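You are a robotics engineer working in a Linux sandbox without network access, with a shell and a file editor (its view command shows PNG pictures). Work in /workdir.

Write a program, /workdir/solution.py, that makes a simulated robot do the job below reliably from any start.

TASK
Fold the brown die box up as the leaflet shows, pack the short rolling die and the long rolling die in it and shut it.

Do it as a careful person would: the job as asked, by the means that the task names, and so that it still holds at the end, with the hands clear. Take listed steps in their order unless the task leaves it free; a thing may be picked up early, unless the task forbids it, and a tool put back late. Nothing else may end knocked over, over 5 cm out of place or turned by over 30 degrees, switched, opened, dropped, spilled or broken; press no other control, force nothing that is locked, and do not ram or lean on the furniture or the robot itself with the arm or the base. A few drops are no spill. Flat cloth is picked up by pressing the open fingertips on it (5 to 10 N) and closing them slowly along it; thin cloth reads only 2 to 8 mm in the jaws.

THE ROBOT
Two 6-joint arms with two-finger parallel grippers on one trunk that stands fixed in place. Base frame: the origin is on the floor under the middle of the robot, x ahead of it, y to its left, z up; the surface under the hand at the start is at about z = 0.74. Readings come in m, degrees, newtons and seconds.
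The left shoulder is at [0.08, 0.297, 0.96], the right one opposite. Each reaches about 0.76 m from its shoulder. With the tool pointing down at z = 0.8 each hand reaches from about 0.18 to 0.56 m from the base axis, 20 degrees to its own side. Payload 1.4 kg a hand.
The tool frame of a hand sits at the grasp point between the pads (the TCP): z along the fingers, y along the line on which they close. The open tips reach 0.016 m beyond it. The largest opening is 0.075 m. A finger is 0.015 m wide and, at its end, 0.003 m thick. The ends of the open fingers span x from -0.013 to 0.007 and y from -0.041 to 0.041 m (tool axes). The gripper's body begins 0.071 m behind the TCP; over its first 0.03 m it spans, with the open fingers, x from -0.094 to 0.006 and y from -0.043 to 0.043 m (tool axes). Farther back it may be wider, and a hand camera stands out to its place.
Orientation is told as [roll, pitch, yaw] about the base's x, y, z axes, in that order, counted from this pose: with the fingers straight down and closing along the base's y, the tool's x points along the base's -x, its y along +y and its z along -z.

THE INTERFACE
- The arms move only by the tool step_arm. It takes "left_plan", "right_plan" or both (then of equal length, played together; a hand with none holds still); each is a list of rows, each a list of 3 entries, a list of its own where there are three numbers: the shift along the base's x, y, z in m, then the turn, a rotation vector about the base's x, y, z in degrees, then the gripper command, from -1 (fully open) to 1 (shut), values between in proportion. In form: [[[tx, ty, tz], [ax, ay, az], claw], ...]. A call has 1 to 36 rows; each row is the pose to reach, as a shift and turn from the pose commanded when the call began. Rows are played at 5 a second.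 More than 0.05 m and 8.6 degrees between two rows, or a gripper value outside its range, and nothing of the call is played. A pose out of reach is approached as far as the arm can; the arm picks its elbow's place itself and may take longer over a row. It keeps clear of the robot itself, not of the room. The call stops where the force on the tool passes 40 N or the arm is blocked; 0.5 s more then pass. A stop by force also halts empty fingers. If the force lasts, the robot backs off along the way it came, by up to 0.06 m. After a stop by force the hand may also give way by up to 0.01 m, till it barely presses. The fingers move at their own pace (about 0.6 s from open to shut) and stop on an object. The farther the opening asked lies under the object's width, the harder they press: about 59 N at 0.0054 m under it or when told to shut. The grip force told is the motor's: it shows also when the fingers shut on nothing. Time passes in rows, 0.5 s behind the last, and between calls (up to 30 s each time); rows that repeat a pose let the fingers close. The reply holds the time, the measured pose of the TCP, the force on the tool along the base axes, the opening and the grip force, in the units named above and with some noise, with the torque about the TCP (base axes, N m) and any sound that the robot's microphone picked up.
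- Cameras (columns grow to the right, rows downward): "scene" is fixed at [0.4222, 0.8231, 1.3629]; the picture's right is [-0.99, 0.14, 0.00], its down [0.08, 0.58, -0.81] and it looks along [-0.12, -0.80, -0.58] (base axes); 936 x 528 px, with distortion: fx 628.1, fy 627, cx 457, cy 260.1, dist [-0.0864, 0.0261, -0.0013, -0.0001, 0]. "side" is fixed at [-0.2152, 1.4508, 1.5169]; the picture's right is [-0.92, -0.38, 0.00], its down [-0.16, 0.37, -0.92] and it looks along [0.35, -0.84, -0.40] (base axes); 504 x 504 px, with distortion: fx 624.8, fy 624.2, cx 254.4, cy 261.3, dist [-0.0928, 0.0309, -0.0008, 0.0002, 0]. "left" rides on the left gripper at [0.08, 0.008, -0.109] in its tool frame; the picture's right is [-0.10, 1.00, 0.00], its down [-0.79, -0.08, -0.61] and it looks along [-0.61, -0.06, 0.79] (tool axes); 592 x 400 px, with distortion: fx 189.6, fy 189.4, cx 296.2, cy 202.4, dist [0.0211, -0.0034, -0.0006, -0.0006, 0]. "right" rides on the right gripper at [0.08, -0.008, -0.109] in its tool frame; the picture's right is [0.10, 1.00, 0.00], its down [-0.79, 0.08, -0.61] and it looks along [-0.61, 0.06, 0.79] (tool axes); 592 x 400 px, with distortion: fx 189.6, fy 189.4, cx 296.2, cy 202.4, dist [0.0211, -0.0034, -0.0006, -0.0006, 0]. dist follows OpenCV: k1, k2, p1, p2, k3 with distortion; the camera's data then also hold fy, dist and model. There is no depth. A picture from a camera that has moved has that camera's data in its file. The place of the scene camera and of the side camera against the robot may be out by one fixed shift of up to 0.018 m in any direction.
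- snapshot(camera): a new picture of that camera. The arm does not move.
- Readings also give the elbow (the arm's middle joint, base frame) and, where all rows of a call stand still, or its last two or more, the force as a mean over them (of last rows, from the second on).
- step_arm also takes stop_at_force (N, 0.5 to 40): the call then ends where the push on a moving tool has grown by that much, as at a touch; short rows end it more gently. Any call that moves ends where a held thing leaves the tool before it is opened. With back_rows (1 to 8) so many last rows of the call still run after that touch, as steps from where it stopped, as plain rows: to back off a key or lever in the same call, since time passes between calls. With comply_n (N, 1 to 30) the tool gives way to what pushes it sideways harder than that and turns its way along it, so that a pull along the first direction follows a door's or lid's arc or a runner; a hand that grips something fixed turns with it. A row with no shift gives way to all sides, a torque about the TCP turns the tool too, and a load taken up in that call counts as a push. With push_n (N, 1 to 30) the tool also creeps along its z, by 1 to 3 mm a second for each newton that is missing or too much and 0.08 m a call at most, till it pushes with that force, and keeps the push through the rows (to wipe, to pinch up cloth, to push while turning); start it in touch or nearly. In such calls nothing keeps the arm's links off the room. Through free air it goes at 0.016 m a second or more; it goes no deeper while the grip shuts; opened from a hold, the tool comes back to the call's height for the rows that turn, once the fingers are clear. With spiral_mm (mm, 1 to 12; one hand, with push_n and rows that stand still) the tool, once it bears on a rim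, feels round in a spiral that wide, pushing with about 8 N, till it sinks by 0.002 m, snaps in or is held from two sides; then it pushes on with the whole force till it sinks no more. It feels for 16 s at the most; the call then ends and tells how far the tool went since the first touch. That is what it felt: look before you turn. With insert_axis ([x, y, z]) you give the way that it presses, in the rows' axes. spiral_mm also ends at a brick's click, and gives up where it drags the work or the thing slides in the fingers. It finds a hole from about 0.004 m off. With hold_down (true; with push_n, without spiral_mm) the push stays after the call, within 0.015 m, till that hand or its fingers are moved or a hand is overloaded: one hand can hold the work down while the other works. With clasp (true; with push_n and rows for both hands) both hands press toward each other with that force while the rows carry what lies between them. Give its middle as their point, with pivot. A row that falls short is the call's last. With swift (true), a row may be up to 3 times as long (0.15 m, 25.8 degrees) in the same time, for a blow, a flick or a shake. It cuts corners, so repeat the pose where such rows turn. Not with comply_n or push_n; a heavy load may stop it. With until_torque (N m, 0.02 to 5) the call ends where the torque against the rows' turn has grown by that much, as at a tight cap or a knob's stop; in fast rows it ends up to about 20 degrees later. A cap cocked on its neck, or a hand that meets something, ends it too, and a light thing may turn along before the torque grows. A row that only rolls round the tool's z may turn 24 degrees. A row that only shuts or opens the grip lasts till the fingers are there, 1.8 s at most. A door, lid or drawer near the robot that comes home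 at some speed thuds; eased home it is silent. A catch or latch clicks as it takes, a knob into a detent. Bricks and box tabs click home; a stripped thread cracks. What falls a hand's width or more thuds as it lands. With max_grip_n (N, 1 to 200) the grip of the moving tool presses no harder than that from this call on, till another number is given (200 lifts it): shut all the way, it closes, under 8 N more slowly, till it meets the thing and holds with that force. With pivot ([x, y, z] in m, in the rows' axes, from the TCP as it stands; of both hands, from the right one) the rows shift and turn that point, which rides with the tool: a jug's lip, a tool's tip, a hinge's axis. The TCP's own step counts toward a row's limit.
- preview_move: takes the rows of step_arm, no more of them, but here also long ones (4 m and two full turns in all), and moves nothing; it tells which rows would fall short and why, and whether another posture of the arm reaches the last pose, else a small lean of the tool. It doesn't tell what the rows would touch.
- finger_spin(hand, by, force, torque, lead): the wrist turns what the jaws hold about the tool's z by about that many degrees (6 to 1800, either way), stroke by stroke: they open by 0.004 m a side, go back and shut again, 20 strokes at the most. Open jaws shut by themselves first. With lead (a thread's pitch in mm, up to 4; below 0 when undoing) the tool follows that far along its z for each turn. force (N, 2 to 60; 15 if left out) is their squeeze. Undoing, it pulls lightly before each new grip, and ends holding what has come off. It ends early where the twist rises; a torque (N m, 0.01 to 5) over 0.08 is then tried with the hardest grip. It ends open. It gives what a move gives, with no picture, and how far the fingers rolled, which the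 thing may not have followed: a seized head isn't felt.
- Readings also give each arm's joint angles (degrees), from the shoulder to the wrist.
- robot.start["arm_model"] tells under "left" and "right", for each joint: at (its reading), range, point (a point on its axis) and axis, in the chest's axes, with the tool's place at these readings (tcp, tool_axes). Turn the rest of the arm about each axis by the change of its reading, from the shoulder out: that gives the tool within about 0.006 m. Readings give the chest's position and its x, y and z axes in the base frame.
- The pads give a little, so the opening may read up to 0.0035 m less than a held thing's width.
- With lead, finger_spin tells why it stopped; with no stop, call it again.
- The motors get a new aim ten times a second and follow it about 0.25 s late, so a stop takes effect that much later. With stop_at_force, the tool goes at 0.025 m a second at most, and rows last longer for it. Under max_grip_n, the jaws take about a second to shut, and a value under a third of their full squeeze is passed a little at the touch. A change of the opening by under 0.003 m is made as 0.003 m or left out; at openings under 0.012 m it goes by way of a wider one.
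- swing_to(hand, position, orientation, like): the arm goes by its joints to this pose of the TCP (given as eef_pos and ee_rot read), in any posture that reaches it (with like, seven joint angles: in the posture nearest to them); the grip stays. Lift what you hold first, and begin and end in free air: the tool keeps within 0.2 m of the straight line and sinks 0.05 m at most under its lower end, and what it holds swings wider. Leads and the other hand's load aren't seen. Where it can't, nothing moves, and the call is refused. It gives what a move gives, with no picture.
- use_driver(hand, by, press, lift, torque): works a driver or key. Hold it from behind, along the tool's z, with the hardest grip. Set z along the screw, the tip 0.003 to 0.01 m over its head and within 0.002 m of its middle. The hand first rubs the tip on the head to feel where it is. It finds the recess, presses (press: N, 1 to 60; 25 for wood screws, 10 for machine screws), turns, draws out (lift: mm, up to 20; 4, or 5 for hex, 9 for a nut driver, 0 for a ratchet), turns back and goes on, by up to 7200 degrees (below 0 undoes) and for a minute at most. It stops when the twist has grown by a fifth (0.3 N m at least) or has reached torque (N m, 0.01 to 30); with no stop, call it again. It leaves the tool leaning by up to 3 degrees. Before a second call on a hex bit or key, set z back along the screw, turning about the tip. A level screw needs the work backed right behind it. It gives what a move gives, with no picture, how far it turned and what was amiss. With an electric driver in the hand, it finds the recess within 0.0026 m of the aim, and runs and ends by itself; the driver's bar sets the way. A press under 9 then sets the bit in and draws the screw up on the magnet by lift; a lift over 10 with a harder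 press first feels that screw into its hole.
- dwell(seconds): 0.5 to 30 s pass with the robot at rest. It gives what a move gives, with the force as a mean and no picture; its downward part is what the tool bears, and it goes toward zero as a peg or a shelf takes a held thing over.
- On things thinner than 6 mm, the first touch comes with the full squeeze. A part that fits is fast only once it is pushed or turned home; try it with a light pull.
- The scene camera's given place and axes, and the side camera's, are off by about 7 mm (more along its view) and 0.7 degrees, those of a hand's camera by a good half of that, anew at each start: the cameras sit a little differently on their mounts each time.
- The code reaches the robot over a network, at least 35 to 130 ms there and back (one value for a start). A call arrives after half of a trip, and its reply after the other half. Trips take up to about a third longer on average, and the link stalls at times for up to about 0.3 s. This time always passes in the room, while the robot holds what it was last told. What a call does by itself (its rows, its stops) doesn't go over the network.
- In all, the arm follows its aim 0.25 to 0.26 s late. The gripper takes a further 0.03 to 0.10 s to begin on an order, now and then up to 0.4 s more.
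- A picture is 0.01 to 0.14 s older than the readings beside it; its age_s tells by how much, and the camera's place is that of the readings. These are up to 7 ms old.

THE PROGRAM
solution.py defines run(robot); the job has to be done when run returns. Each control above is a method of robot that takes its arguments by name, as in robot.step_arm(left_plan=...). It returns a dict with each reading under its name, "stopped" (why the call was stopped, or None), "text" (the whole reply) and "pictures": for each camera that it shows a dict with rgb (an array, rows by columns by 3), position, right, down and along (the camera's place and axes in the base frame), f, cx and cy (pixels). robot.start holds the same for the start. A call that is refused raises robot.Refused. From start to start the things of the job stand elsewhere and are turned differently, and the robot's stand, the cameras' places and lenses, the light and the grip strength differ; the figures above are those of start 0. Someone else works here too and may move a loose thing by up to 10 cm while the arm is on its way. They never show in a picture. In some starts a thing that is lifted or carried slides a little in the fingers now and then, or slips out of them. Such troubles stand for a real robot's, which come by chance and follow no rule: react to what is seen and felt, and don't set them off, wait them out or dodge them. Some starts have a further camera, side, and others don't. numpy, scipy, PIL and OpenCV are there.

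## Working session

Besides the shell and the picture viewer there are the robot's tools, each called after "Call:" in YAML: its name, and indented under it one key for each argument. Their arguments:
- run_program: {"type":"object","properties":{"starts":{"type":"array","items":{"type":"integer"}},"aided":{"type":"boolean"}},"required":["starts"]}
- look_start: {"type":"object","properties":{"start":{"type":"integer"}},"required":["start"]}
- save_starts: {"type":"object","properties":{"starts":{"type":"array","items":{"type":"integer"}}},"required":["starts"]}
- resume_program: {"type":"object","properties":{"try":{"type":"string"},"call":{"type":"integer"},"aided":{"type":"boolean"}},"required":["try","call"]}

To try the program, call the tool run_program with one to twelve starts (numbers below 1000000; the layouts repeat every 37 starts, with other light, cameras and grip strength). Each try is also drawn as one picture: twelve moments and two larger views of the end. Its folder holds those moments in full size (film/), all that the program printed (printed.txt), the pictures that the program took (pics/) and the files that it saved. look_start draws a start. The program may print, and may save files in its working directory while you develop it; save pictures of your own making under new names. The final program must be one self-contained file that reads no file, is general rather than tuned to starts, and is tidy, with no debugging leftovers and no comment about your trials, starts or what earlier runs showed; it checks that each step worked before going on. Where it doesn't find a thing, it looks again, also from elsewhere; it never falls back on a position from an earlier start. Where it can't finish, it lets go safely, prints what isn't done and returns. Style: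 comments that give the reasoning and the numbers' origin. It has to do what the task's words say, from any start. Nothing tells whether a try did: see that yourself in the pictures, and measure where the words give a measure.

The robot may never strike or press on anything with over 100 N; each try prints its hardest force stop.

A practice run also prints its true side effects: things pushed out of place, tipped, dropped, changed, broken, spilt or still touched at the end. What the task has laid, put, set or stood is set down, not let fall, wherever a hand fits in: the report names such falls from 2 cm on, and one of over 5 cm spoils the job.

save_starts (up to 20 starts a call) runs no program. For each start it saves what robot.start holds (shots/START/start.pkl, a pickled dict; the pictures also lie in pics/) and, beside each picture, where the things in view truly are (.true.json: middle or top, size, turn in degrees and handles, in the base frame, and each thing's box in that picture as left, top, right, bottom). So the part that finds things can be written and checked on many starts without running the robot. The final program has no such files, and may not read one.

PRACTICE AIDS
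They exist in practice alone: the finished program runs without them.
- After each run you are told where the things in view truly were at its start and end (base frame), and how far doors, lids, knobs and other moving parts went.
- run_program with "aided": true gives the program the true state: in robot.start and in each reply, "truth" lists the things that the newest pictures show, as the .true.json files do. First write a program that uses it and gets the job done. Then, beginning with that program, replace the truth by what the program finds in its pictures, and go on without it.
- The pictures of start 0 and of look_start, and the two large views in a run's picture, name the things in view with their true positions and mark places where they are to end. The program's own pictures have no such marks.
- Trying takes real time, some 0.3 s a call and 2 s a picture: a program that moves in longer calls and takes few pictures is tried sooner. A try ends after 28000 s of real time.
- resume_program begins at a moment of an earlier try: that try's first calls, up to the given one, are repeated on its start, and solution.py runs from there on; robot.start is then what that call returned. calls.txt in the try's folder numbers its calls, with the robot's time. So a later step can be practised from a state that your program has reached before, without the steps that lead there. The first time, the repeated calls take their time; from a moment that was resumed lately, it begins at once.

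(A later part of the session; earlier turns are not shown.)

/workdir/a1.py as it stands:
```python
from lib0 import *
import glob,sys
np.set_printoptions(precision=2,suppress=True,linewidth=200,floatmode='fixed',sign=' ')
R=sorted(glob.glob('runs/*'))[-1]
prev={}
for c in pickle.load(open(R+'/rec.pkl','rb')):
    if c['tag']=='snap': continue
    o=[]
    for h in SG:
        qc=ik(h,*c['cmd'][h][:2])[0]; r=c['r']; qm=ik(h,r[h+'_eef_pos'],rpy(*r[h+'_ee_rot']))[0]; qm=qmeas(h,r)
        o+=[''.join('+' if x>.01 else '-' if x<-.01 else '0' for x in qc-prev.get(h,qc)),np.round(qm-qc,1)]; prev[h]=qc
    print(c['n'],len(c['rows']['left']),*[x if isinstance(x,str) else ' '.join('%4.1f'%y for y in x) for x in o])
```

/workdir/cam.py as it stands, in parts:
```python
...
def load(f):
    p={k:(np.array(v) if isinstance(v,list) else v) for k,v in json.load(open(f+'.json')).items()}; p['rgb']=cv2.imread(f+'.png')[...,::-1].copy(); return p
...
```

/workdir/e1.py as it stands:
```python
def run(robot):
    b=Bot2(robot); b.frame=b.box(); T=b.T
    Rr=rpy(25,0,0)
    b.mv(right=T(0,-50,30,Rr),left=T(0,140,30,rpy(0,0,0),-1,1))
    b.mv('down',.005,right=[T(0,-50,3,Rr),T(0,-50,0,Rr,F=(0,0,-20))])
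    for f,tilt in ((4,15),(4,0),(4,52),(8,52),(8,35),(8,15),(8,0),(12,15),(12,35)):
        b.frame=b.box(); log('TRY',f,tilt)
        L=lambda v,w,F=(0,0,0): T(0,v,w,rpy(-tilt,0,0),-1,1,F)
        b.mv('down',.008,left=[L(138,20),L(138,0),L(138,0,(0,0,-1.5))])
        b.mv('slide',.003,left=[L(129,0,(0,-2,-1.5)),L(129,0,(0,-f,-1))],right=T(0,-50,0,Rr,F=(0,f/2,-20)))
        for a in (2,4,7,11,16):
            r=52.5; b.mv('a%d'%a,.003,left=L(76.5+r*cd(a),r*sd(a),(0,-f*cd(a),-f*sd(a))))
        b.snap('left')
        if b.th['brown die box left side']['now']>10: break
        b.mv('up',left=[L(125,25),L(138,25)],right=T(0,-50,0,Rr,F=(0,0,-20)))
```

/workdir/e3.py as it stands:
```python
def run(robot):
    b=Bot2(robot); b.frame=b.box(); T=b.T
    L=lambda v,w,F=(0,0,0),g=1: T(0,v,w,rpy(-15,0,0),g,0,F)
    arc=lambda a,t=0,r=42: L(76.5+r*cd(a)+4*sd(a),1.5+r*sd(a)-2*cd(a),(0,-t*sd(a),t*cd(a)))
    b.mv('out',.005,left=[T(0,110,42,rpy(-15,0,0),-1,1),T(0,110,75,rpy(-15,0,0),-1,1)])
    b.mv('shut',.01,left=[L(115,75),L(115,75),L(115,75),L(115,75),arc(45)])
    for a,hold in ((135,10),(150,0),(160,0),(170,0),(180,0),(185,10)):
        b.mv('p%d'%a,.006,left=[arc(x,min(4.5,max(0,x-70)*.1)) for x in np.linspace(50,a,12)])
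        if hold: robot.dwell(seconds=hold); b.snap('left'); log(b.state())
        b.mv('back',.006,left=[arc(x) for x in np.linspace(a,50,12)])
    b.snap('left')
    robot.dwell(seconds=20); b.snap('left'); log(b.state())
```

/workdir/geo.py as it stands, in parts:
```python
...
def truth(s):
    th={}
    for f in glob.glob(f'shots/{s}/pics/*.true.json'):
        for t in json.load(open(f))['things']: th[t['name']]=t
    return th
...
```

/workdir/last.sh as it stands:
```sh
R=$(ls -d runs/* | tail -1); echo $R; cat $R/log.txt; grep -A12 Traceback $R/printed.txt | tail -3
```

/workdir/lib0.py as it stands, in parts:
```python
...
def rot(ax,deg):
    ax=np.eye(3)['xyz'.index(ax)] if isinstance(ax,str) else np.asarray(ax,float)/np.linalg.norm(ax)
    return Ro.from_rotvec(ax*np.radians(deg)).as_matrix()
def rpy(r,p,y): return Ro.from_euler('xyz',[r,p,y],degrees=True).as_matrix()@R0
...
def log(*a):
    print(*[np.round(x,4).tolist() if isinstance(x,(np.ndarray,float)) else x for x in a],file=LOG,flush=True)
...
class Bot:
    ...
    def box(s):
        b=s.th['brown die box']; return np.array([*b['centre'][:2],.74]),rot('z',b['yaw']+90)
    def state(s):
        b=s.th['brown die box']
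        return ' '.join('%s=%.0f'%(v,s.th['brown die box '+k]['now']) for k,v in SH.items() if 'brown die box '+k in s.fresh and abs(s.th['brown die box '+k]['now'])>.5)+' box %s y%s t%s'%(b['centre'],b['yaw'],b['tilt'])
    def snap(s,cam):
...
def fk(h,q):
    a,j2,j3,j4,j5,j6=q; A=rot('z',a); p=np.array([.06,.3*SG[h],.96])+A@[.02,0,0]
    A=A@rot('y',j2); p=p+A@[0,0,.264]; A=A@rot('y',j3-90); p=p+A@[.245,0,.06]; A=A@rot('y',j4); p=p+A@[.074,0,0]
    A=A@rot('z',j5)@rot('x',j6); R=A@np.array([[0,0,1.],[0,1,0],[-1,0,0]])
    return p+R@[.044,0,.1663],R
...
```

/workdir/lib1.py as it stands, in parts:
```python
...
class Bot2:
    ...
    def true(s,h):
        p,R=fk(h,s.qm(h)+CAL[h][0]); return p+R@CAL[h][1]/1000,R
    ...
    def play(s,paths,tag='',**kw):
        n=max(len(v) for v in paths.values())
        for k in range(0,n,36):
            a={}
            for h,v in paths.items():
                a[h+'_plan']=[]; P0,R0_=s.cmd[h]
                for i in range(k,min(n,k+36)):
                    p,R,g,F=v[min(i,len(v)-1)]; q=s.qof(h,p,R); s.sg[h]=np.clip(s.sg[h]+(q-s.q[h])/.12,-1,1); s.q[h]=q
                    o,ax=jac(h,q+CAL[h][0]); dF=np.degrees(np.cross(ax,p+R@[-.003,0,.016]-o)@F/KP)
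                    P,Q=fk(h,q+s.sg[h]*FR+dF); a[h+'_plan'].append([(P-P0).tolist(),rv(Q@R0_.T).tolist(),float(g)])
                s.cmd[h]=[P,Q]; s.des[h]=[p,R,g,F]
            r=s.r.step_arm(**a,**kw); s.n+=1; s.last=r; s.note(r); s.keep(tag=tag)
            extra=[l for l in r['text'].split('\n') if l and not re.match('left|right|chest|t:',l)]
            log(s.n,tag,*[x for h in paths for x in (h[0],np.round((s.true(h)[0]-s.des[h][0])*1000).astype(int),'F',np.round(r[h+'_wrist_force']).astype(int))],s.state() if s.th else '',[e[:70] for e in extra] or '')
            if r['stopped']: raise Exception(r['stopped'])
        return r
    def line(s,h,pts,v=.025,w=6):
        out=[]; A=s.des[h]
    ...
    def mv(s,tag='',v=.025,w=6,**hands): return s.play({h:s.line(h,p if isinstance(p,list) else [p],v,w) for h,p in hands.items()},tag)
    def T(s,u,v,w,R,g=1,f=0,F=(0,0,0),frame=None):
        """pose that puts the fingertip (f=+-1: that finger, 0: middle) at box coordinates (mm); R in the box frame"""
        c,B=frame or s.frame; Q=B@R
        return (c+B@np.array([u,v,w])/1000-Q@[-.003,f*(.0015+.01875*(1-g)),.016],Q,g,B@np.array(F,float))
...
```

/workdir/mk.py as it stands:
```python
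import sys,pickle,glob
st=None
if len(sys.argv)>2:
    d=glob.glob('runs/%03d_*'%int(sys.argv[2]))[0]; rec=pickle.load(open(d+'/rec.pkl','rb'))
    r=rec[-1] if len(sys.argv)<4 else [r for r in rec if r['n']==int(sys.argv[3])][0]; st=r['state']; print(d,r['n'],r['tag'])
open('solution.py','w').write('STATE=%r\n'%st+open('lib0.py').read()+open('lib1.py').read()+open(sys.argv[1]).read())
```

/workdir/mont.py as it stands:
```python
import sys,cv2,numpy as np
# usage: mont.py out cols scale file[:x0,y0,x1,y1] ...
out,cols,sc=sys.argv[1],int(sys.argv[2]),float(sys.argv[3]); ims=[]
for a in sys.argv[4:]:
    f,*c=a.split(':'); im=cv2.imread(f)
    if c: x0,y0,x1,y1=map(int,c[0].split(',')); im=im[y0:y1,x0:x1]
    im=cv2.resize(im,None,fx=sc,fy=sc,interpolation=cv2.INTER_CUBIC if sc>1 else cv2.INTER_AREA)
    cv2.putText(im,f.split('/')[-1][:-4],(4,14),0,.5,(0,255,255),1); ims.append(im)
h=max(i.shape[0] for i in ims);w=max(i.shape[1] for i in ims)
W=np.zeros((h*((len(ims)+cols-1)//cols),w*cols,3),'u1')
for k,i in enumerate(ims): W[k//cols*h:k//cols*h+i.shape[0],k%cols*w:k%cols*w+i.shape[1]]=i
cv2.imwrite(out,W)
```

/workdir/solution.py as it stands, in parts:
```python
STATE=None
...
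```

```bash
cd /workdir && python3 -c "
import pickle,numpy as np
rec=pickle.load(open('runs/014_start22/rec.pkl','rb'))
r=rec[2]['r']; print(r['left_eef_pos'],r['left_ee_rot'],r['left_elbow'],r['right_eef_pos'],r['right_elbow'])
d=pickle.load(open('shots/22/start.pkl','rb')); print(d.keys()); print(d['text'][:1500])
"; python3 mont.py v/m.png 2 1.5 runs/014_start22/film/$(ls runs/014_start22/film | sed -n 3p):200,0,700,400 runs/012_start22/film/$(ls runs/012_start22/film | sed -n 9p):250,100,750,500
```

```text
[0.328, 0.0798, 0.9541] [0.0, -1.0, -0.1] [0.163, 0.2271, 1.2019] [0.3903, -0.0382, 0.7604] [0.243, -0.166, 1.1241]
dict_keys(['stopped', 'text', 't', 'left_eef_pos', 'left_ee_rot', 'left_wrist_force', 'left_ft_torque', 'left_finger_gap', 'left_gripper_force', 'left_joint angles', 'left_elbow', 'right_eef_pos', 'right_ee_rot', 'right_wrist_force', 'right_ft_torque', 'right_finger_gap', 'right_gripper_force', 'right_joint angles', 'right_elbow', 'chest position', 'chest axes', 'pictures', 'arm_model'])
t: 0.0
left_eef_pos: [0.3278, 0.0796, 0.9541]
left_ee_rot: [0.0, -1.0, -0.1]
left_wrist_force: [0.5, -0.4, -0.2]
left_ft_torque: [-0.02, -0.03, -0.01]
left_finger_gap: 0.0751
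left_gripper_force: 0.0
left_joint angles: [35.5, 23.7, 0.0, 81.6, 73.9, 90.6, 35.4]
left_elbow: [0.163, 0.2271, 1.2019]
right_eef_pos: [0.3296, -0.2187, 1.0033]
right_ee_rot: [0.9, -0.9, 0.1]
right_wrist_force: [0.4, -0.2, 0.4]
right_ft_torque: [0.0, -0.04, -0.02]
right_finger_gap: 0.0751
right_gripper_force: 0.1
right_joint angles: [14.2, 10.6, 0.0, 87.5, 80.8, 89.3, 14.1]
right_elbow: [0.126, -0.283, 1.2192]
chest position: [0.0001, -0.0, 0.9597]
chest axes: [[1.0, -0.0002, 0.0], [0.0002, 1.0, 0.0], [0.0, 0.0, 1.0]]
```

View /workdir/v/m.png

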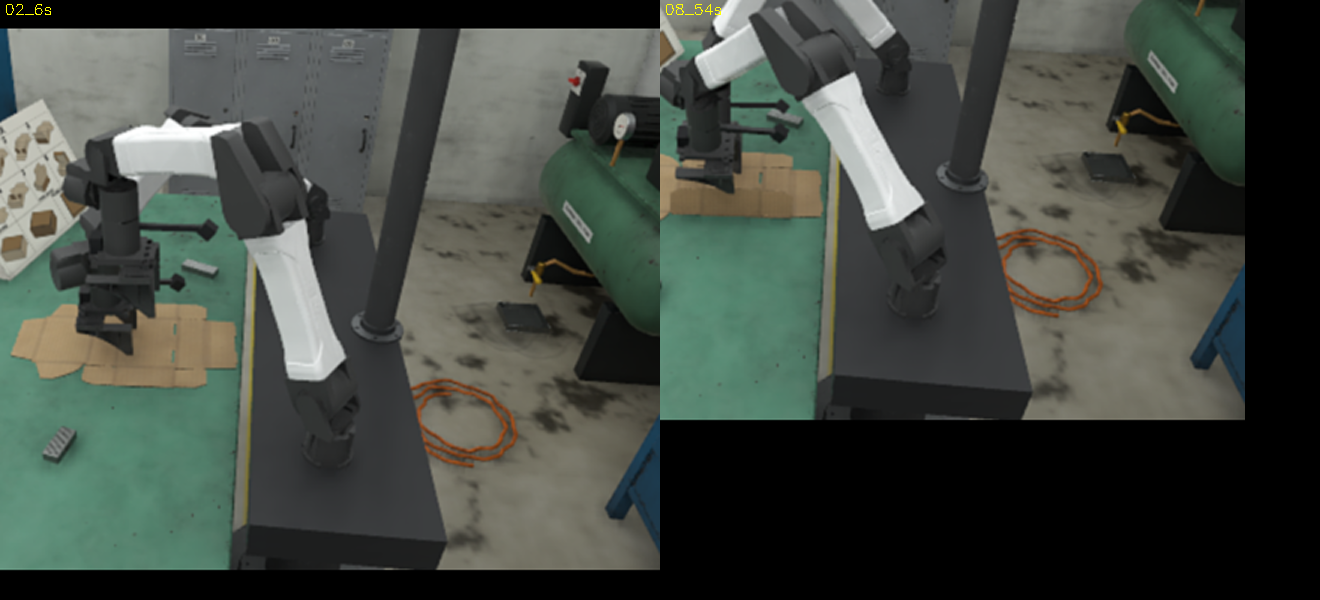

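```bash
cd /workdir
python3 - <<'EOF'
s=open('lib1.py').read()
s=s.replace("""            if r['stopped']: raise Exception(r['stopped'])""","""            if r['stopped']: raise Exception(r['stopped'])
            for k_ in r:
                if 'out of reach' in k_: log(k_,r[k_]); raise Exception('short')""")
s=s.replace("""*[x for h in paths for x in (h[0],np.round((s.true(h)[0]-s.des[h][0])*1000).astype(int),'F',np.round(r[h+'_wrist_force']).astype(int))]""","""*['%s%d,%d,%d F%d,%d,%d'%(h[0],*np.round((s.true(h)[0]-s.des[h][0])*1000),*np.round(r[h+'_wrist_force']))+(' g%.1f'%(r[h+'_finger_gap']*1000) if .001<r[h+'_finger_gap']<.07 else '') for h in paths]""")
s+='''
def park(h,g=1): return (np.array([.33,.30*SG[h],.90]),rpy(0,0,0),g,np.zeros(3))
'''
open('lib1.py','w').write(s)
s=open('lib0.py').read()
s=s.replace("""+' box %s y%s t%s'%(b['centre'],b['yaw'],b['tilt'])""","""+' @%d,%d,%d d%d'%(*np.round(np.array(b['centre'])*1000-[0,0,741]),b['yaw']+90)+(' t%d'%b['tilt'] if b['tilt'] else '')""")
open('lib0.py','w').write(s)
EOF
cat > e4.py <<'EOF'
def run(robot):
    b=Bot2(robot); b.frame=b.box(); T=b.T
    b.mv(left=park('left'))
    for N,d in ((1,30),(5,-30),(10,30)):
        b.frame=b.box()
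        P=lambda u,v,w,yaw=0,F=(0,0,0): T(u,v,w,rpy(0,0,yaw),-1,0,F)
        b.mv(right=P(30,0,25)); b.mv('down',.006,right=[P(30,0,3),P(30,0,3,0,(0,0,-N))])
        b.mv('drag',.005,right=P(30,d,3,0,(0,N*.7*d/30,-N)))
        b.mv('turn',.005,3,right=P(30,d,3,d,(0,0,-N)))
        b.mv('up',right=P(30,d,30,d))
    b.frame=b.box(); c,B=b.frame
    def two(a,w,N):
        fr=(c,B@rot('z',a)); s=np.sign(a)
        return dict(left=T(0,105,w,rot('z',-a)@rpy(-10,0,0),1,0,(-s*N*.6,0,-N),fr),right=T(0,-105,w,rot('z',-a)@rpy(10,0,0),1,0,(s*N*.6,0,-N),fr))
    b.mv(**two(0,25,0)); b.mv('down',.006,**two(0,3,0)); b.mv('press',**two(0,3,3))
    for a in (10,20,30): b.mv('t%d'%a,.005,**two(a,3,3))
    b.mv('up',**two(30,40,0))
EOF
python3 mk.py e4.py
```

```text
(no output)
```

Call:
run_program:
  starts: [22]
  aided: true

```text
start 22: the program ran to its end; ended at 43 s after 23 calls; force stops 0; side effects: none; picture: runs/015_start22/film.png
truly, at the start (base frame, m): brown die box middle [0.362, -0.063, 0.741], turned -86.0 degrees; short rolling die middle [0.464, 0.232, 0.748], turned -105.0 degrees; brown die box inside top [0.364, -0.063, 0.743], turned -86.0 degrees; long rolling die middle [0.285, -0.327, 0.748], turned -23.0 degrees; brown die box left side middle [0.355, 0.04, 0.741], turned to -0.0 degrees (shut 90.0, open 0.0); brown die box left front ear middle [0.272, 0.033, 0.741], turned to -0.0 degrees (shut 90.0, open 0.0); brown die box left back ear middle [0.437, 0.046, 0.741], turned to 0.0 degrees (shut 90.0, open 0.0); brown die box front wall middle [0.279, -0.07, 0.741], turned to -0.0 degrees (shut 90.0, open 0.0); brown die box right front ear middle [0.288, -0.172, 0.741], turned to -0.0 degrees (shut 90.0, open 0.0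); brown die box right side middle [0.37, -0.166, 0.741], turned to -0.0 degrees (shut 90.0, open 0.0); brown die box wall top middle [0.25, -0.072, 0.741], turned to -0.0 degrees (shut 90.0, open 0.0); brown die box back wall middle [0.446, -0.057, 0.741], turned to -0.0 degrees (shut 90.0, open 0.0); brown die box left lid wing middle [0.519, 0.039, 0.741], turned to 0.0 degrees (shut 90.0, open 0.0); brown die box inner wall middle [0.22, -0.074, 0.741], turned to -0.0 degrees (shut 90.0, open 0.0); brown die box right back ear middle [0.453, -0.16, 0.741], turned to 0.0 degrees (shut 90.0, open 0.0); brown die box lid middle [0.523, -0.051, 0.741], turned to -0.0 degrees (shut 90.0, open 0.0)
truly, at the end (base frame, m): brown die box middle [0.352, -0.066, 0.742], turned -72.0 degrees; short rolling die middle [0.464, 0.232, 0.748], turned -105.0 degrees; brown die box inside top [0.353, -0.065, 0.743], turned -72.0 degrees; long rolling die middle [0.285, -0.327, 0.748], turned -23.0 degrees; brown die box left side middle [0.321, 0.033, 0.742], turned to -0.0 degrees (shut 90.0, open 0.0); brown die box right back ear middle [0.461, -0.139, 0.741], turned to 0.0 degrees (shut 90.0, open 0.0); brown die box right side middle [0.383, -0.164, 0.741], turned to -0.0 degrees (shut 90.0, open 0.0); brown die box left front ear middle [0.242, 0.008, 0.742], turned to 0.1 degrees (shut 90.0, open 0.0); brown die box left back ear middle [0.399, 0.057, 0.742], turned to 0.1 degrees (shut 90.0, open 0.0); brown die box back wall middle [0.431, -0.041, 0.742], turned to -0.0 degrees (shut 90.0, open 0.0); brown die box right lid wing middle [0.535, -0.103, 0.742], turned to 0.0 degrees (shut 90.0, open 0.0); brown die box front wall middle [0.272, -0.091, 0.742], turned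 to 0.0 degrees (shut 90.0, open 0.0); brown die box right front ear middle [0.304, -0.189, 0.742], turned to 0.1 degrees (shut 90.0, open 0.0); brown die box lid middle [0.505, -0.017, 0.742], turned to 0.0 degrees (shut 90.0, open 0.0); brown die box wall top middle [0.244, -0.1, 0.742], turned to 0.0 degrees (shut 90.0, open 0.0); brown die box left lid wing middle [0.481, 0.07, 0.742], turned to 0.0 degrees (shut 90.0, open 0.0)
truly, parts that move: brown die box left side turns from 90 (shut) to 0 (open) degrees: -0 at the start, -0 to 0.2 on the way, -0 at the end; brown die box left front ear turns from 90 (shut) to 0 (open) degrees: -0 at the start, -0 to 0.1 on the way, 0.1 at the end; brown die box left back ear turns from 90 (shut) to 0 (open) degrees: 0 at the start, 0 to 0.1 on the way, 0.1 at the end; brown die box front wall turns from 90 (shut) to 0 (open) degrees: -0 at the start, -0 to -0 on the way, 0 at the end; brown die box right front ear turns from 90 (shut) to 0 (open) degrees: -0 at the start, -0 to 0.1 on the way, 0.1 at the end; brown die box right side turns from 90 (shut) to 0 (open) degrees: -0 at the start, -0 to 0.2 on the way, -0 at the end; brown die box wall top turns from 90 (shut) to 0 (open) degrees: -0 at the start, -0 to -0 on the way, 0 at the end; brown die box back wall turns from 90 (shut) to 0 (open) degrees: -0 at the start, -0 to 0.1 on the way, -0 at the end
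```

```bash
cd /workdir && sh last.sh
```

```text
runs/015_start22
1  l1,-1,2 F4,-2,1  @362,-63,0 d4 
2  r-1,1,1 F-8,-5,3  @362,-63,0 d4 
3 down r-3,0,-3 F0,1,2  @362,-63,0 d4 
4 drag r1,4,-3 F2,2,0  @363,-62,0 d4 
5 turn r0,0,-2 F3,1,0  @363,-62,0 d4 
6 up r-2,0,-2 F4,3,-4  @363,-62,0 d4 
7  r-1,-5,-2 F5,5,-2  @363,-62,0 d4 
8 down r0,-4,-4 F0,0,6  @363,-62,0 d4 
9 drag r0,-8,-3 F6,5,3  @364,-89,0 d4 
10 turn r-13,-5,-2 F1,2,2  @367,-89,0 d3 
11 up r1,-3,1 F0,0,-3  @367,-89,0 d3 
12  r1,0,0 F-6,-3,2  @367,-89,0 d3 
13 down r-4,0,-5 F1,0,10  @367,-89,0 d3 
14 drag r-2,14,-5 F-2,-4,7  @367,-49,0 d3 
15 turn r-11,3,-6 F-3,1,8  @372,-53,0 d5 
16 up r0,4,2 F1,2,-3  @372,-54,0 d6 
17  l-1,-3,-2 F-4,4,2 r-1,-3,-2 F5,1,-1  @372,-54,0 d6 
18 down l-3,-1,-2 F1,0,2 r-1,-1,-1 F-1,1,2  @372,-54,1 d6 
19 press l-4,-1,-2 F2,0,4 r-2,-3,-4 F-1,0,5  @372,-54,0 d6 
20 t10 l-2,-2,-1 F6,-2,1 r6,1,-3 F-4,-1,2  @366,-55,1 d10 
21 t20 l-1,-1,0 F7,-2,1 r8,3,-4 F-8,-3,3  @359,-59,0 d14 
22 t30 l-1,-2,0 F3,-1,2 r8,7,-4 F-6,-3,1  @352,-66,0 d18 
23 up l0,-1,1 F2,0,-4 r-2,3,1 F-4,-2,0  @352,-66,1 d18 
```

```bash
cd /workdir && mkdir -p old src && mv a1.py a2.py e1.py e2.py e3.py e4.py lay.py old/
cat > src/10_base.py <<'EOF'
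from collections import namedtuple

import cv2
import numpy as np
from scipy.optimize import least_squares
from scipy.spatial.transform import Rotation

TABLE = 740.0
SIDE = {"left": 1, "right": -1}


class Trouble(Exception):
    """A step did not work."""


# ------------------------------------------------------------------ geometry

def sin(a):
    return np.sin(np.radians(a))


def cos(a):
    return np.cos(np.radians(a))


def heading(v):
    return np.degrees(np.arctan2(v[1], v[0]))


def wrap(a):
    return (a + 180) % 360 - 180


def vec(*a):
    return np.array(a, float)


def turn(rotvec):
    return Rotation.from_rotvec(rotvec, degrees=True).as_matrix()


def rot(axis, a):
    c, s = cos(a), sin(a)
    return np.array({"x": [[1, 0, 0], [0, c, -s], [0, s, c]],
                     "y": [[c, 0, s], [0, 1, 0], [-s, 0, c]],
                     "z": [[c, -s, 0], [s, c, 0], [0, 0, 1]]}[axis])


def rotvec(R):
    return Rotation.from_matrix(R).as_rotvec(degrees=True)


def rpy(roll=0, pitch=0, yaw=0):
    """Tool axes for the robot's roll, pitch and yaw (all zero: fingers down)."""
    return rot("z", yaw) @ rot("y", pitch) @ rot("x", roll) @ np.diag([-1.0, 1, -1])


# An aim for one hand: the point midway between the fingertips, the tool axes,
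# the opening, and the force that the fingers are to exert there.
Aim = namedtuple("Aim", "p R gap force")
TIP = vec(-3, 0, 16)    # that point in the tool frame
OPEN = 75.0


class Frame:
    """A place and heading on the table; z counts from the table top."""

    def __init__(self, x, y, yaw):
        self.p, self.yaw, self.R = vec(x, y, TABLE), yaw, rot("z", yaw)

    def world(self, local):
        return self.p + np.asarray(local, float) @ self.R.T

    def local(self, world):
        return (world - self.p) @ self.R

    def sub(self, u, v, yaw):
        return Frame(*self.world((u, v, 0))[:2], self.yaw + yaw)

    def aim(self, point, R, gap=0.0, finger=0, force=(0, 0, 0)):
        """Put the middle (finger 0) or the pad's end of one finger (+1, -1) at a local point."""
        R = self.R @ R
        return Aim(self.world(point) - R[:, 1] * finger * max(gap, 0) / 2, R, gap, self.R @ force)


def between(a, b, t):
    return Aim(a.p + t * (b.p - a.p), turn(t * rotvec(b.R @ a.R.T)) @ a.R,
               a.gap + t * (b.gap - a.gap), a.force + t * (b.force - a.force))


# ---------------------------------------------------------------------- arms

# Link lengths as robot.start["arm_model"] gives them.
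BASE, SHOULDER, UPPER, FORE, WRIST = vec(60, 300, 960), 20, 264, vec(245, 0, 60), 74
HAND = vec(44, 0, 166.3)    # TCP from the wrist centre, tool axes
LIMITS = np.array([[-150, -88, 16, -88, -88, -118], [150, 118, 175, 88, 88, 118]], float)
# Joint stiffness (N m / rad) and the lag that friction leaves (degrees), from
# comparing commands with readings.
STIFFNESS = vec(80, 80, 80, 10, 10, 10)
LAG = vec(0.4, 0.95, 0.65, 0.7, 0.6, 0.45)


def chain(side, q):
    """Points on the six joint axes, the axes, the TCP and the tool axes."""
    p, A = BASE * [1, side, 1], np.eye(3)
    points, axes = [], []
    links = vec(0, 0, 0), vec(SHOULDER, 0, 0), vec(0, 0, UPPER), FORE, vec(WRIST, 0, 0), vec(0, 0, 0)
    for link, axis, angle in zip(links, "zyyyzx", q - vec(0, 0, 90, 0, 0, 0)):
        p = p + A @ link
        points.append(p)
        axes.append(A[:, "xyz".index(axis)])
        A = A @ rot(axis, angle)
    R = A @ rot("y", 90)
    return np.array(points), np.array(axes), p + R @ HAND, R


def joints(side, tcp, R):
    """Joint angles for a pose, elbow up; None where the arm does not get there."""
    x, z = R[:, 0], R[:, 2]
    w = tcp - R @ HAND - BASE * [1, side, 1]
    q1 = heading(w)
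    out, across = rot("z", q1)[:, :2].T
    d = vec(z @ out, z[2])
    q5 = heading((np.hypot(*d), z @ across))
    d /= np.hypot(*d)
    r, h = vec(w @ out - SHOULDER, w[2]) - WRIST * d
    fore = np.linalg.norm(FORE)
    c = (r * r + h * h - UPPER ** 2 - fore ** 2) / (2 * UPPER * fore)
    if abs(c) > 1:
        return None
    bend = np.degrees(np.arccos(c))
    q2 = heading((h, r)) - heading((UPPER + fore * c, fore * sin(bend)))
    q3 = bend + heading(FORE[::2])
    q4 = wrap(90 - heading(d) - q2 - q3)
    x0 = np.cross(across, d[0] * out + vec(0, 0, d[1]))
    return vec(q1, q2, q3, q4, q5, heading((x0 @ x, np.cross(x0, x) @ z)))


class Arm:
    """One arm, with what is known of the gap between its readings and the truth."""

    def __init__(self, name, reading):
        self.name, self.side = name, SIDE[name]
        self.zero = np.zeros(6)     # true joint angles less the read ones
        self.tool = np.zeros(3)     # true TCP, tool axes
        self.restart(reading)

    def restart(self, reading):
        """Take the measured pose for the commanded one, as the robot does at the start and after a stop."""
        self.read(reading)
        self.command = self.tcp, self.R
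        self.q_aim, self.drift = self.q, np.zeros(6)
        self.aim = self.where()

    def read(self, reading):
        self.tcp = 1000 * np.array(reading[self.name + "_eef_pos"])
        self.R = rpy(*reading[self.name + "_ee_rot"])
        self.gap = 1000 * reading[self.name + "_finger_gap"]
        self.force = np.array(reading[self.name + "_wrist_force"])
        self.q = joints(self.side, self.tcp, self.R)

    def forward(self, q):
        _, _, p, R = chain(self.side, q + self.zero)
        return p + R @ (self.tool + TIP), R

    def where(self):
        return Aim(*self.forward(self.q), min(self.gap, OPEN), np.zeros(3))

    def inverse(self, aim):
        q = joints(self.side, aim.p - aim.R @ (self.tool + TIP), aim.R)
        if q is None or (q - self.zero < LIMITS[0]).any() or (q - self.zero > LIMITS[1]).any():
            return None
        return q - self.zero

    def lead(self, aim):
        """The pose to command: each joint is led by its friction and by the give under the wanted force."""
        q = self.inverse(aim)
        if q is None:
            raise Trouble("the %s hand does not reach %s" % (self.name, aim.p.round()))
        self.drift = np.clip(self.drift + (q - self.q_aim) / 0.12, -1, 1)
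        self.q_aim, self.aim = q, aim
        points, axes, _, _ = chain(self.side, q + self.zero)
        give = np.degrees(np.cross(axes, aim.p - points) @ aim.force / 1000 / STIFFNESS)
        return chain(self.side, q + self.drift * LAG + give)[2:]

    def path(self, aims, step):
        """Rows along straight lines through the aims, at most `step` mm apart."""
        rows, a = [], self.aim
        for b in aims:
            n = max(np.linalg.norm(b.p - a.p) / step, np.linalg.norm(rotvec(b.R @ a.R.T)) / min(6, step),
                    np.linalg.norm(b.force - a.force) / 2, abs(b.gap - a.gap) / (3 * step), 1)
            n = int(np.ceil(n - 0.01))
            rows += [between(a, b, (i + 1) / n) for i in range(n)]
            a = b
        return rows


class Robot:
    """The two arms behind the robot's calls."""

    def __init__(self, link):
        self.link = link
        self.left, self.right = Arm("left", link.start), Arm("right", link.start)
        self.arms = self.left, self.right

    def read(self, reply):
        for arm in self.arms:
            arm.read(reply)

    def play(self, rows, **options):
        """Play the rows of one arm or of both; the shorter list rests on its last row."""
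        n = max(map(len, rows.values()))
        for first in range(0, n, 36):
            plans = {}
            for arm, aims in rows.items():
                p0, R0 = arm.command
                plan = plans[arm.name + "_plan"] = []
                for i in range(first, min(n, first + 36)):
                    aim = aims[min(i, len(aims) - 1)]
                    p, R = arm.command = arm.lead(aim)
                    plan.append([((p - p0) / 1000).tolist(), rotvec(R @ R0.T).tolist(),
                                 float(np.clip(1 - 2 * aim.gap / OPEN, -1, 1))])
            reply = self.link.step_arm(**plans, **options)
            self.read(reply)
            short = [str(reply[key]) for key in reply if "out of reach" in key]
            if reply["stopped"] or short:
                raise Trouble(reply["stopped"] or short[0])

    def move(self, *moves, step=25, **options):
        """moves: (arm, aim, aim, ...) for one arm or for both."""
        self.play({arm: arm.path(aims, step) for arm, *aims in moves}, **options)

    def wait(self, seconds):
        self.read(self.link.dwell(seconds=seconds))
EOF
cat > src/dev.py <<'EOF'
# ---- development layer
import pickle,sys,re
LOG=open('log.txt','w')
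def log(*a): print(*[np.round(x,1).tolist() if isinstance(x,(np.ndarray,float)) else x for x in a],file=LOG,flush=True)
SH={'left side':'Ls','right side':'Rs','left front ear':'Lf','right front ear':'Rf','left back ear':'Lb','right back ear':'Rb','front wall':'F','wall top':'T','inner wall':'I','back wall':'B','lid':'Lid','left lid wing':'Lw','right lid wing':'Rw','lid flap':'Fl'}
CAL={'left':(np.array([0.74,2.09,-0.4,1.07,-0.63,-2.06]),np.array([1.08,-3.21,-12.06])-[4.5,-2.8,-5.1]),'right':(np.array([-0.65,2.44,-1.24,1.54,1.93,-0.45]),np.array([-3.59,-2.55,-1.89])-[-.5,-1.1,4.8])}
class Link:
    """logs every call"""
    def __init__(s,r): s.r=r; s.start=r.start; s.n=0; s.th={}; s.rec=[]; s.bot=None; s.tag=''; s.prev={}; s.note(r.start); s.Refused=r.Refused
    def note(s,r):
        for t in r.get('truth',[]): s.th[t['name']]=t
        s.fresh={t['name'] for t in r.get('truth',[])}
    def ang(s,k): return s.th['brown die box '+{v:k for k,v in SH.items()}[k]]['now']
    def box(s):
        b=s.th['brown die box']; return Frame(b['centre'][0]*1000,b['centre'][1]*1000,b['yaw']+90)
    def state(s,full=False):
        if not s.th: return ''
        b=s.th['brown die box']; now={v:round(s.ang(v)) for k,v in SH.items() if 'brown die box '+k in s.th}
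        now['@']='%d,%d,%d d%d t%d'%(*np.round(np.array(b['centre'])*1000-[0,0,741]),b['yaw']+90,b['tilt'])
        o=' '.join('%s=%s'%kv for kv in now.items() if full or kv[1]!=s.prev.get(kv[0],0)); s.prev=now; return o
    def __getattr__(s,name):
        def call(**k):
            r=getattr(s.r,name)(**k); s.n+=1; s.note(r); b=s.bot
            e=dict(n=s.n,name=name,tag=s.tag,th=dict(s.th),fresh=s.fresh,r={k:v for k,v in r.items() if k not in('pictures','text','truth')})
            if name=='snapshot': e['cam']=k['camera']; e['pic']=r['pictures'][k['camera']]
            elif name!='preview_move':
                b.read(r); o=[]
                for a in b.arms:
                    if a.name+'_plan' in k: o.append('%s%d,%d,%d F%d,%d,%d'%(a.name[0],*np.round(a.where().p-a.aim.p),*np.round(a.force))+(' g%.0f'%a.gap if 1<a.gap<72 else ''))
                x=[l[:110] for l in r['text'].split('\n') if l and not re.match('(left|right)(_| joints)|chest|t:|truth|stops so',l)]
                log(s.n,s.tag or name[:5],*o,s.state(),*x); s.tag=''
            e['arms']=pickle.dumps([a.__dict__ for a in b.arms]); s.rec.append(e); pickle.dump(s.rec,open('rec.pkl','wb')); return r
        return call
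def setup(robot):
    L=Link(robot); b=L.bot=Robot(L)
    for a in b.arms: a.zero,a.tool=CAL[a.name]; a.restart(robot.start) if not STATE else 0
    if STATE:
        L.n,th,arms=pickle.loads(STATE); L.th={**th,**L.th}
        for a,d in zip(b.arms,pickle.loads(arms)): a.__dict__.update(d)
    return L,b
EOF
cat > mk.py <<'EOF'
import sys,pickle,glob
st=None
if len(sys.argv)>2:
    d=glob.glob('runs/%03d_*'%int(sys.argv[2]))[0]; rec=pickle.load(open(d+'/rec.pkl','rb'))
    r=rec[-1] if len(sys.argv)<4 else [r for r in rec if r['n']==int(sys.argv[3])][0]; st=pickle.dumps((r['n'],r['th'],r['arms'])); print(d,r['n'],r['tag'])
open('solution.py','w').write('STATE=%r\n'%st+''.join(open(f).read()+'\n' for f in sorted(glob.glob('src/[0-9]*.py'))+['src/dev.py',sys.argv[1]]))
EOF
cat > last.sh <<'EOF'
R=$(ls -d runs/* | tail -1); echo $R; tail -${1:-200} $R/log.txt; grep -A40 Traceback $R/printed.txt | tail -1
EOF
python3 - <<'EOF'
exec(open('src/10_base.py').read())
import lib0
for q in ([-40,50,85,45,10,20],[30,20,100,10,-30,-70]):
    q=vec(*q); _,_,p,R=chain(1,q); P,Q=lib0.fk('left',q); print(p-P*1000,abs(R-Q).max(),joints(1,p,R)-q)
EOF
```

```text
[0.00000000e+00 2.84217094e-14 0.00000000e+00] 3.3306690738754696e-16 [ 7.10542736e-15 -1.42108547e-14  2.84217094e-14 -2.84217094e-14
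 -3.55271368e-15  0.00000000e+00]
[0.00000000e+00 0.00000000e+00 4.54747351e-13] 1.249000902703301e-16 [-7.10542736e-15 -1.42108547e-14 -4.26325641e-14  5.68434189e-14
  7.10542736e-15  0.00000000e+00]
```

```bash
cd /workdir && python3 - <<'EOF'
s=open('src/10_base.py').read()
s=s.replace("""LAG = vec(0.4, 0.95, 0.65, 0.7, 0.6, 0.45)
""","""LAG = vec(0.4, 0.95, 0.65, 0.7, 0.6, 0.45)
FLEX = 0.13     # give behind the motors, unseen in the readings, as a share of the motors' own
""")
s=s.replace("""        self.q_aim, self.drift = self.q, np.zeros(6)
""","""        self.q_aim, self.drift, self.give = self.q, np.zeros(6), np.zeros(6)
""")
s=s.replace("""        return Aim(*self.forward(self.q), min""","""        return Aim(*self.forward(self.q - FLEX * self.give), min""")
s=s.replace("""        give = np.degrees(np.cross(axes, aim.p - points) @ aim.force / 1000 / STIFFNESS)
        return chain(self.side, q + self.drift * LAG + give)[2:]""","""        self.give = np.degrees(np.cross(axes, aim.p - points) @ aim.force / 1000 / STIFFNESS)
        return chain(self.side, q + self.drift * LAG + (1 + FLEX) * self.give)[2:]""")
open('src/10_base.py','w').write(s)
EOF
cat > src/ops.py <<'EOF'
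WORLD=Frame(0,0,0)
def up(a,h): return a._replace(p=a.p+[0,0,h],force=np.zeros(3))
def park(arm,gap=0): return WORLD.aim((330,290*arm.side,170),rpy(),gap)
def aligned(box):
    return box.sub(0,0,-90*round(box.yaw/90))
def press(F,x,y,lean,N=22,side=0): return F.aim((x,y,3),rpy(lean),0,0,(0,side,-N))
def drag(L,b,box,goal):
    d=wrap(goal.yaw-box.yaw); rows={}
    def at(arm,t,N):
        f=Frame(*(box.p+t*(goal.p-box.p))[:2],box.yaw+t*d); a=-box.yaw-d/2
        return f.world(rot('z',a)@[0,95*arm.side,3])
    for arm in b.arms:
        R=rpy(-10*arm.side); pts=[at(arm,t,0) for t in np.linspace(0,1,12)]
        g=np.gradient(pts,axis=0); g/=np.linalg.norm(g,axis=1)[:,None]
        rows[arm]=[Aim(p,R,0,8*(.35*e-[0,0,1])) for p,e in zip(pts,g)]
    b.move(*[(a,up(r[0],40)) for a,r in rows.items()])
    b.move(*[(a,up(r[0],0),r[0]._replace(force=vec(0,0,-8))) for a,r in rows.items()],step=8)
    L.tag='drag'; b.move(*[(a,*r) for a,r in rows.items()],step=8)
    b.move(*[(a,r[-1]._replace(force=vec(0,0,-8)),up(r[-1],0),up(r[-1],40)) for a,r in rows.items()],step=8)
def prise(L,b,W,H,F,hinge,length,radial,lift,angle,x=0):
    s=W.side; R=rpy(-12*s); hold=H.aim
    at=lambda out,w,f=(0,0): F.aim((x,s*(hinge+out),w),R,OPEN,s,(0,s*f[0],f[1]))
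    b.move((W,at(length+12,25)))
    b.move((W,at(length+12,0),at(length+12,0,(0,-1.5))),step=8)
    L.tag='slide'; b.move((W,at(length,0,(-2,-1.5)),at(length-1,0,(-radial,-1))),(H,hold._replace(force=hold.force+F.R@[0,s*radial/2,0])),step=3)
    r=length-1; arc=[]
    for a in np.linspace(0,angle,17)[1:]:
        t=lift*min(1,a/18); arc.append(at(r*cos(a),r*sin(a),(-radial*cos(a)-t*sin(a),-radial*sin(a)+t*cos(a))))
    L.tag='prise'; b.move((W,*arc),step=6); b.wait(2)
    L.tag='off'; b.move((W,at(r*cos(angle*.7),r*sin(angle*.7),(-2,0)),at(length+12,r*sin(angle*.6))),(H,hold),step=5)
def side(L,b,W,H):
    s=W.side; F=aligned(L.box())
    hold=press(F,0,-30*s,25*s)
    b.move((H,up(hold,70)),(W,F.aim((0,s*142,70),rpy(-12*s),OPEN,s)))
    L.tag='hold'; b.move((H,up(hold,0),hold),step=8)
    prise(L,b,W,H,F,76.5,53.2,9,4,40)
    def at(a,tilt,t=0,r=43): return F.aim((0,s*(76.5+r*cos(a)+4*sin(a)),1.5+r*sin(a)-2*cos(a)),rpy(-tilt*s),0,0,(0,-s*t*sin(a),t*cos(a)))
    L.tag='under'; b.move((W,at(5,40,0,66),at(5,40)),step=6)
    L.tag='fold'; b.move((W,*[at(a,np.interp(a,[30,90],[40,22]),np.interp(a,[10,40],[0,3.5])) for a in np.linspace(10,140,20)]),step=6)
    b.wait(8)
    L.tag='back'; b.move((W,*[at(a,22,np.interp(a,[80,130],[0,3])) for a in np.linspace(130,60,8)],up(at(50,22,0,55),40)),(H,up(hold,0)),step=8)
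    b.move((H,up(hold,70)))
def swivel(L,b,goal):
    box=L.box(); F=aligned(box); d=wrap(goal.yaw-box.yaw); W=b.right if d>0 else b.left; O=b.left if d>0 else b.right; s=W.side
    G=goal.sub(0,0,F.yaw-box.yaw)
    at=lambda f,w,gap: f.aim((-10,s*81,w),rpy(-5*s,-25),gap)
    b.move((W,at(F,80,40)),(O,park(O)))
    L.tag='clamp'; b.move((W,at(F,28,40),at(F,28,0),at(F,28,0)),step=10)
    fr=lambda t: Frame(*(F.p+t*(G.p-F.p))[:2],F.yaw+t*d)
    L.tag='swivel'; b.move((W,*[at(fr(t),29,0) for t in np.linspace(0,1,20)]),step=12)
    L.tag='free'; b.move((W,at(G,28,30),at(G,28,30),at(G,90,30)),step=10)
def ear(L,b,W,F,side,end=152,hold=6):
    """W's side is the end of the box, side=+1 far, -1 near"""
    s=W.side; R=rpy(0,-40,-90*s); r=36; f=-s*side   # f: the finger that pushes
    def at(a,t=0,w=30):
        n=vec(side*cos(a),s*sin(a),0); e=vec(-side*sin(a),s*cos(a),0)
        p=vec(side*80,s*53.2,w)+r*e+1.5*n+[0,s*5.4,0]+vec(side*3*np.clip(cos(a)*1.5+1,0,1),0,0)
        gap=max(82.5-side*p[0],20) if a>100 else 50
        return F.aim(p,R,gap,f,-t*n*([0,1,0] if a>100 else 1))
    L.tag='e-in'; b.move((W,at(-20,0,75))); b.move((W,at(-20)),step=10)
    L.tag='ear'; b.move((W,*[at(a,np.interp(a,[0,20],[0,2])) for a in np.linspace(-10,end,20)]),step=6)
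    b.wait(hold)
    L.tag='e-back'; b.move((W,*[at(a) for a in np.linspace(end-10,65,8)],at(60,0,75)),step=8)
EOF
cat > src/e5.py <<'EOF'
def run(robot):
    L,b=setup(robot)
    b.move(*[(a,park(a)) for a in b.arms])
    drag(L,b,L.box(),Frame(395,40,0))
    side(L,b,b.left,b.right)
    side(L,b,b.right,b.left)
    swivel(L,b,Frame(390,0,90))
    robot=L; L.snapshot(camera='right'); L.snapshot(camera='scene')
EOF
sed -i "s#\['src/dev.py',sys.argv\[1\]\]#['src/dev.py','src/ops.py',sys.argv[1]]#" mk.py; python3 mk.py src/e5.py
```

```text
(no output)
```

Call:
run_program:
  starts: [22]
  aided: true

```text
start 22: the program crashed; ended at 2 s after 1 calls; force stops 0; side effects: none; picture: runs/016_start22/film.png
truly, at the start (base frame, m): brown die box middle [0.362, -0.063, 0.741], turned -86.0 degrees; short rolling die middle [0.464, 0.232, 0.748], turned -105.0 degrees; brown die box inside top [0.364, -0.063, 0.743], turned -86.0 degrees; long rolling die middle [0.285, -0.327, 0.748], turned -23.0 degrees; brown die box left side middle [0.355, 0.04, 0.741], turned to -0.0 degrees (shut 90.0, open 0.0); brown die box left front ear middle [0.272, 0.033, 0.741], turned to -0.0 degrees (shut 90.0, open 0.0); brown die box left back ear middle [0.437, 0.046, 0.741], turned to 0.0 degrees (shut 90.0, open 0.0); brown die box front wall middle [0.279, -0.07, 0.741], turned to -0.0 degrees (shut 90.0, open 0.0); brown die box right front ear middle [0.288, -0.172, 0.741], turned to -0.0 degrees (shut 90.0, open 0.0); brown die box right side middle [0.37, -0.166, 0.741], turned to -0.0 degrees (shut 90.0, open 0.0); brown die box wall top middle [0.25, -0.072, 0.741], turned to -0.0 degrees (shut 90.0, open 0.0); brown die box back wall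 middle [0.446, -0.057, 0.741], turned to -0.0 degrees (shut 90.0, open 0.0); brown die box left lid wing middle [0.519, 0.039, 0.741], turned to 0.0 degrees (shut 90.0, open 0.0); brown die box inner wall middle [0.22, -0.074, 0.741], turned to -0.0 degrees (shut 90.0, open 0.0); brown die box right back ear middle [0.453, -0.16, 0.741], turned to 0.0 degrees (shut 90.0, open 0.0); brown die box lid middle [0.523, -0.051, 0.741], turned to -0.0 degrees (shut 90.0, open 0.0)
truly, at the end (base frame, m): brown die box middle [0.362, -0.063, 0.741], turned -86.0 degrees; short rolling die middle [0.464, 0.232, 0.748], turned -105.0 degrees; brown die box inside top [0.364, -0.063, 0.743], turned -86.0 degrees; long rolling die middle [0.285, -0.327, 0.748], turned -23.0 degrees; brown die box right front ear middle [0.288, -0.172, 0.741], turned to -0.0 degrees (shut 90.0, open 0.0); brown die box right side middle [0.37, -0.166, 0.741], turned to -0.0 degrees (shut 90.0, open 0.0); brown die box right back ear middle [0.453, -0.16, 0.741], turned to 0.0 degrees (shut 90.0, open 0.0); brown die box front wall middle [0.279, -0.07, 0.741], turned to -0.0 degrees (shut 90.0, open 0.0); brown die box wall top middle [0.25, -0.072, 0.741], turned to -0.0 degrees (shut 90.0, open 0.0); brown die box inner wall middle [0.22, -0.074, 0.741], turned to -0.0 degrees (shut 90.0, open 0.0); brown die box left side middle [0.355, 0.04, 0.741], turned to -0.0 degrees (shut 90.0, open 0.0); brown die box right lid wing middle [0.533, -0.141, 0.741], turned to 0.0 degrees (shut 90.0, open 0.0); brown die box left front ear middle [0.272, 0.033, 0.741], turned to -0.0 degrees (shut 90.0, open 0.0); brown die box back wall middle [0.446, -0.057, 0.741], turned to -0.0 degrees (shut 90.0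, open 0.0); brown die box left back ear middle [0.437, 0.046, 0.741], turned to 0.0 degrees (shut 90.0, open 0.0); brown die box lid middle [0.523, -0.051, 0.741], turned to -0.0 degrees (shut 90.0, open 0.0)
truly, parts that move: brown die box left side turns from 90 (shut) to 0 (open) degrees: -0 at the start, -0 to -0 on the way, -0 at the end; brown die box left front ear turns from 90 (shut) to 0 (open) degrees: -0 at the start, -0 to -0 on the way, -0 at the end; brown die box left back ear turns from 90 (shut) to 0 (open) degrees: 0 at the start, 0 to 0 on the way, 0 at the end; brown die box front wall turns from 90 (shut) to 0 (open) degrees: -0 at the start, -0 to -0 on the way, -0 at the end; brown die box right front ear turns from 90 (shut) to 0 (open) degrees: -0 at the start, -0 to -0 on the way, -0 at the end; brown die box right side turns from 90 (shut) to 0 (open) degrees: -0 at the start, -0 to -0 on the way, -0 at the end; brown die box wall top turns from 90 (shut) to 0 (open) degrees: -0 at the start, -0 to -0 on the way, -0 at the end; brown die box back wall turns from 90 (shut) to 0 (open) degrees: -0 at the start, -0 to -0 on the way, -0 at the end
Traceback (most recent call last):
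  File "solution.py", line 345, in run
    b.move(*[(a,park(a)) for a in b.arms])
    ~~~~~~^^^^^^^^^^^^^^^^^^^^^^^^^^^^^^^^
  File "solution.py", line 233, in move
    self.play({arm: arm.path(aims, step) for arm, *aims in moves}, **options)
    ~~~~~~~~~^^^^^^^^^^^^^^^^^^^^^^^^^^^^^^^^^^^^^^^^^^^^^^^^^^^^^^^^^^^^^^^^
  File "solution.py", line 225, in play
    reply = self.link.step_arm(**plans, **options)
  File "solution.py", line 269, in call
    e['arms']=pickle.dumps([a.__dict__ for a in b.arms]); s.rec.append(e); pickle.dump(s.rec,open('rec.pkl','wb')); return r
              ~~~~~~~~~~~~^^^^^^^^^^^^^^^^^^^^^^^^^^^^^^
_pickle.PicklingError: Can't pickle <class '<run_path>.Aim'>: import of module '<run_path>' failed
```

```bash
cd /workdir && sh last.sh
```

```text
runs/016_start22
1 step_ l0,0,0 F4,-2,1 r-3,-1,0 F4,1,1 @=362,-63,0 d4 t0
_pickle.PicklingError: Can't pickle <class '<run_path>.Aim'>: import of module '<run_path>' failed
```

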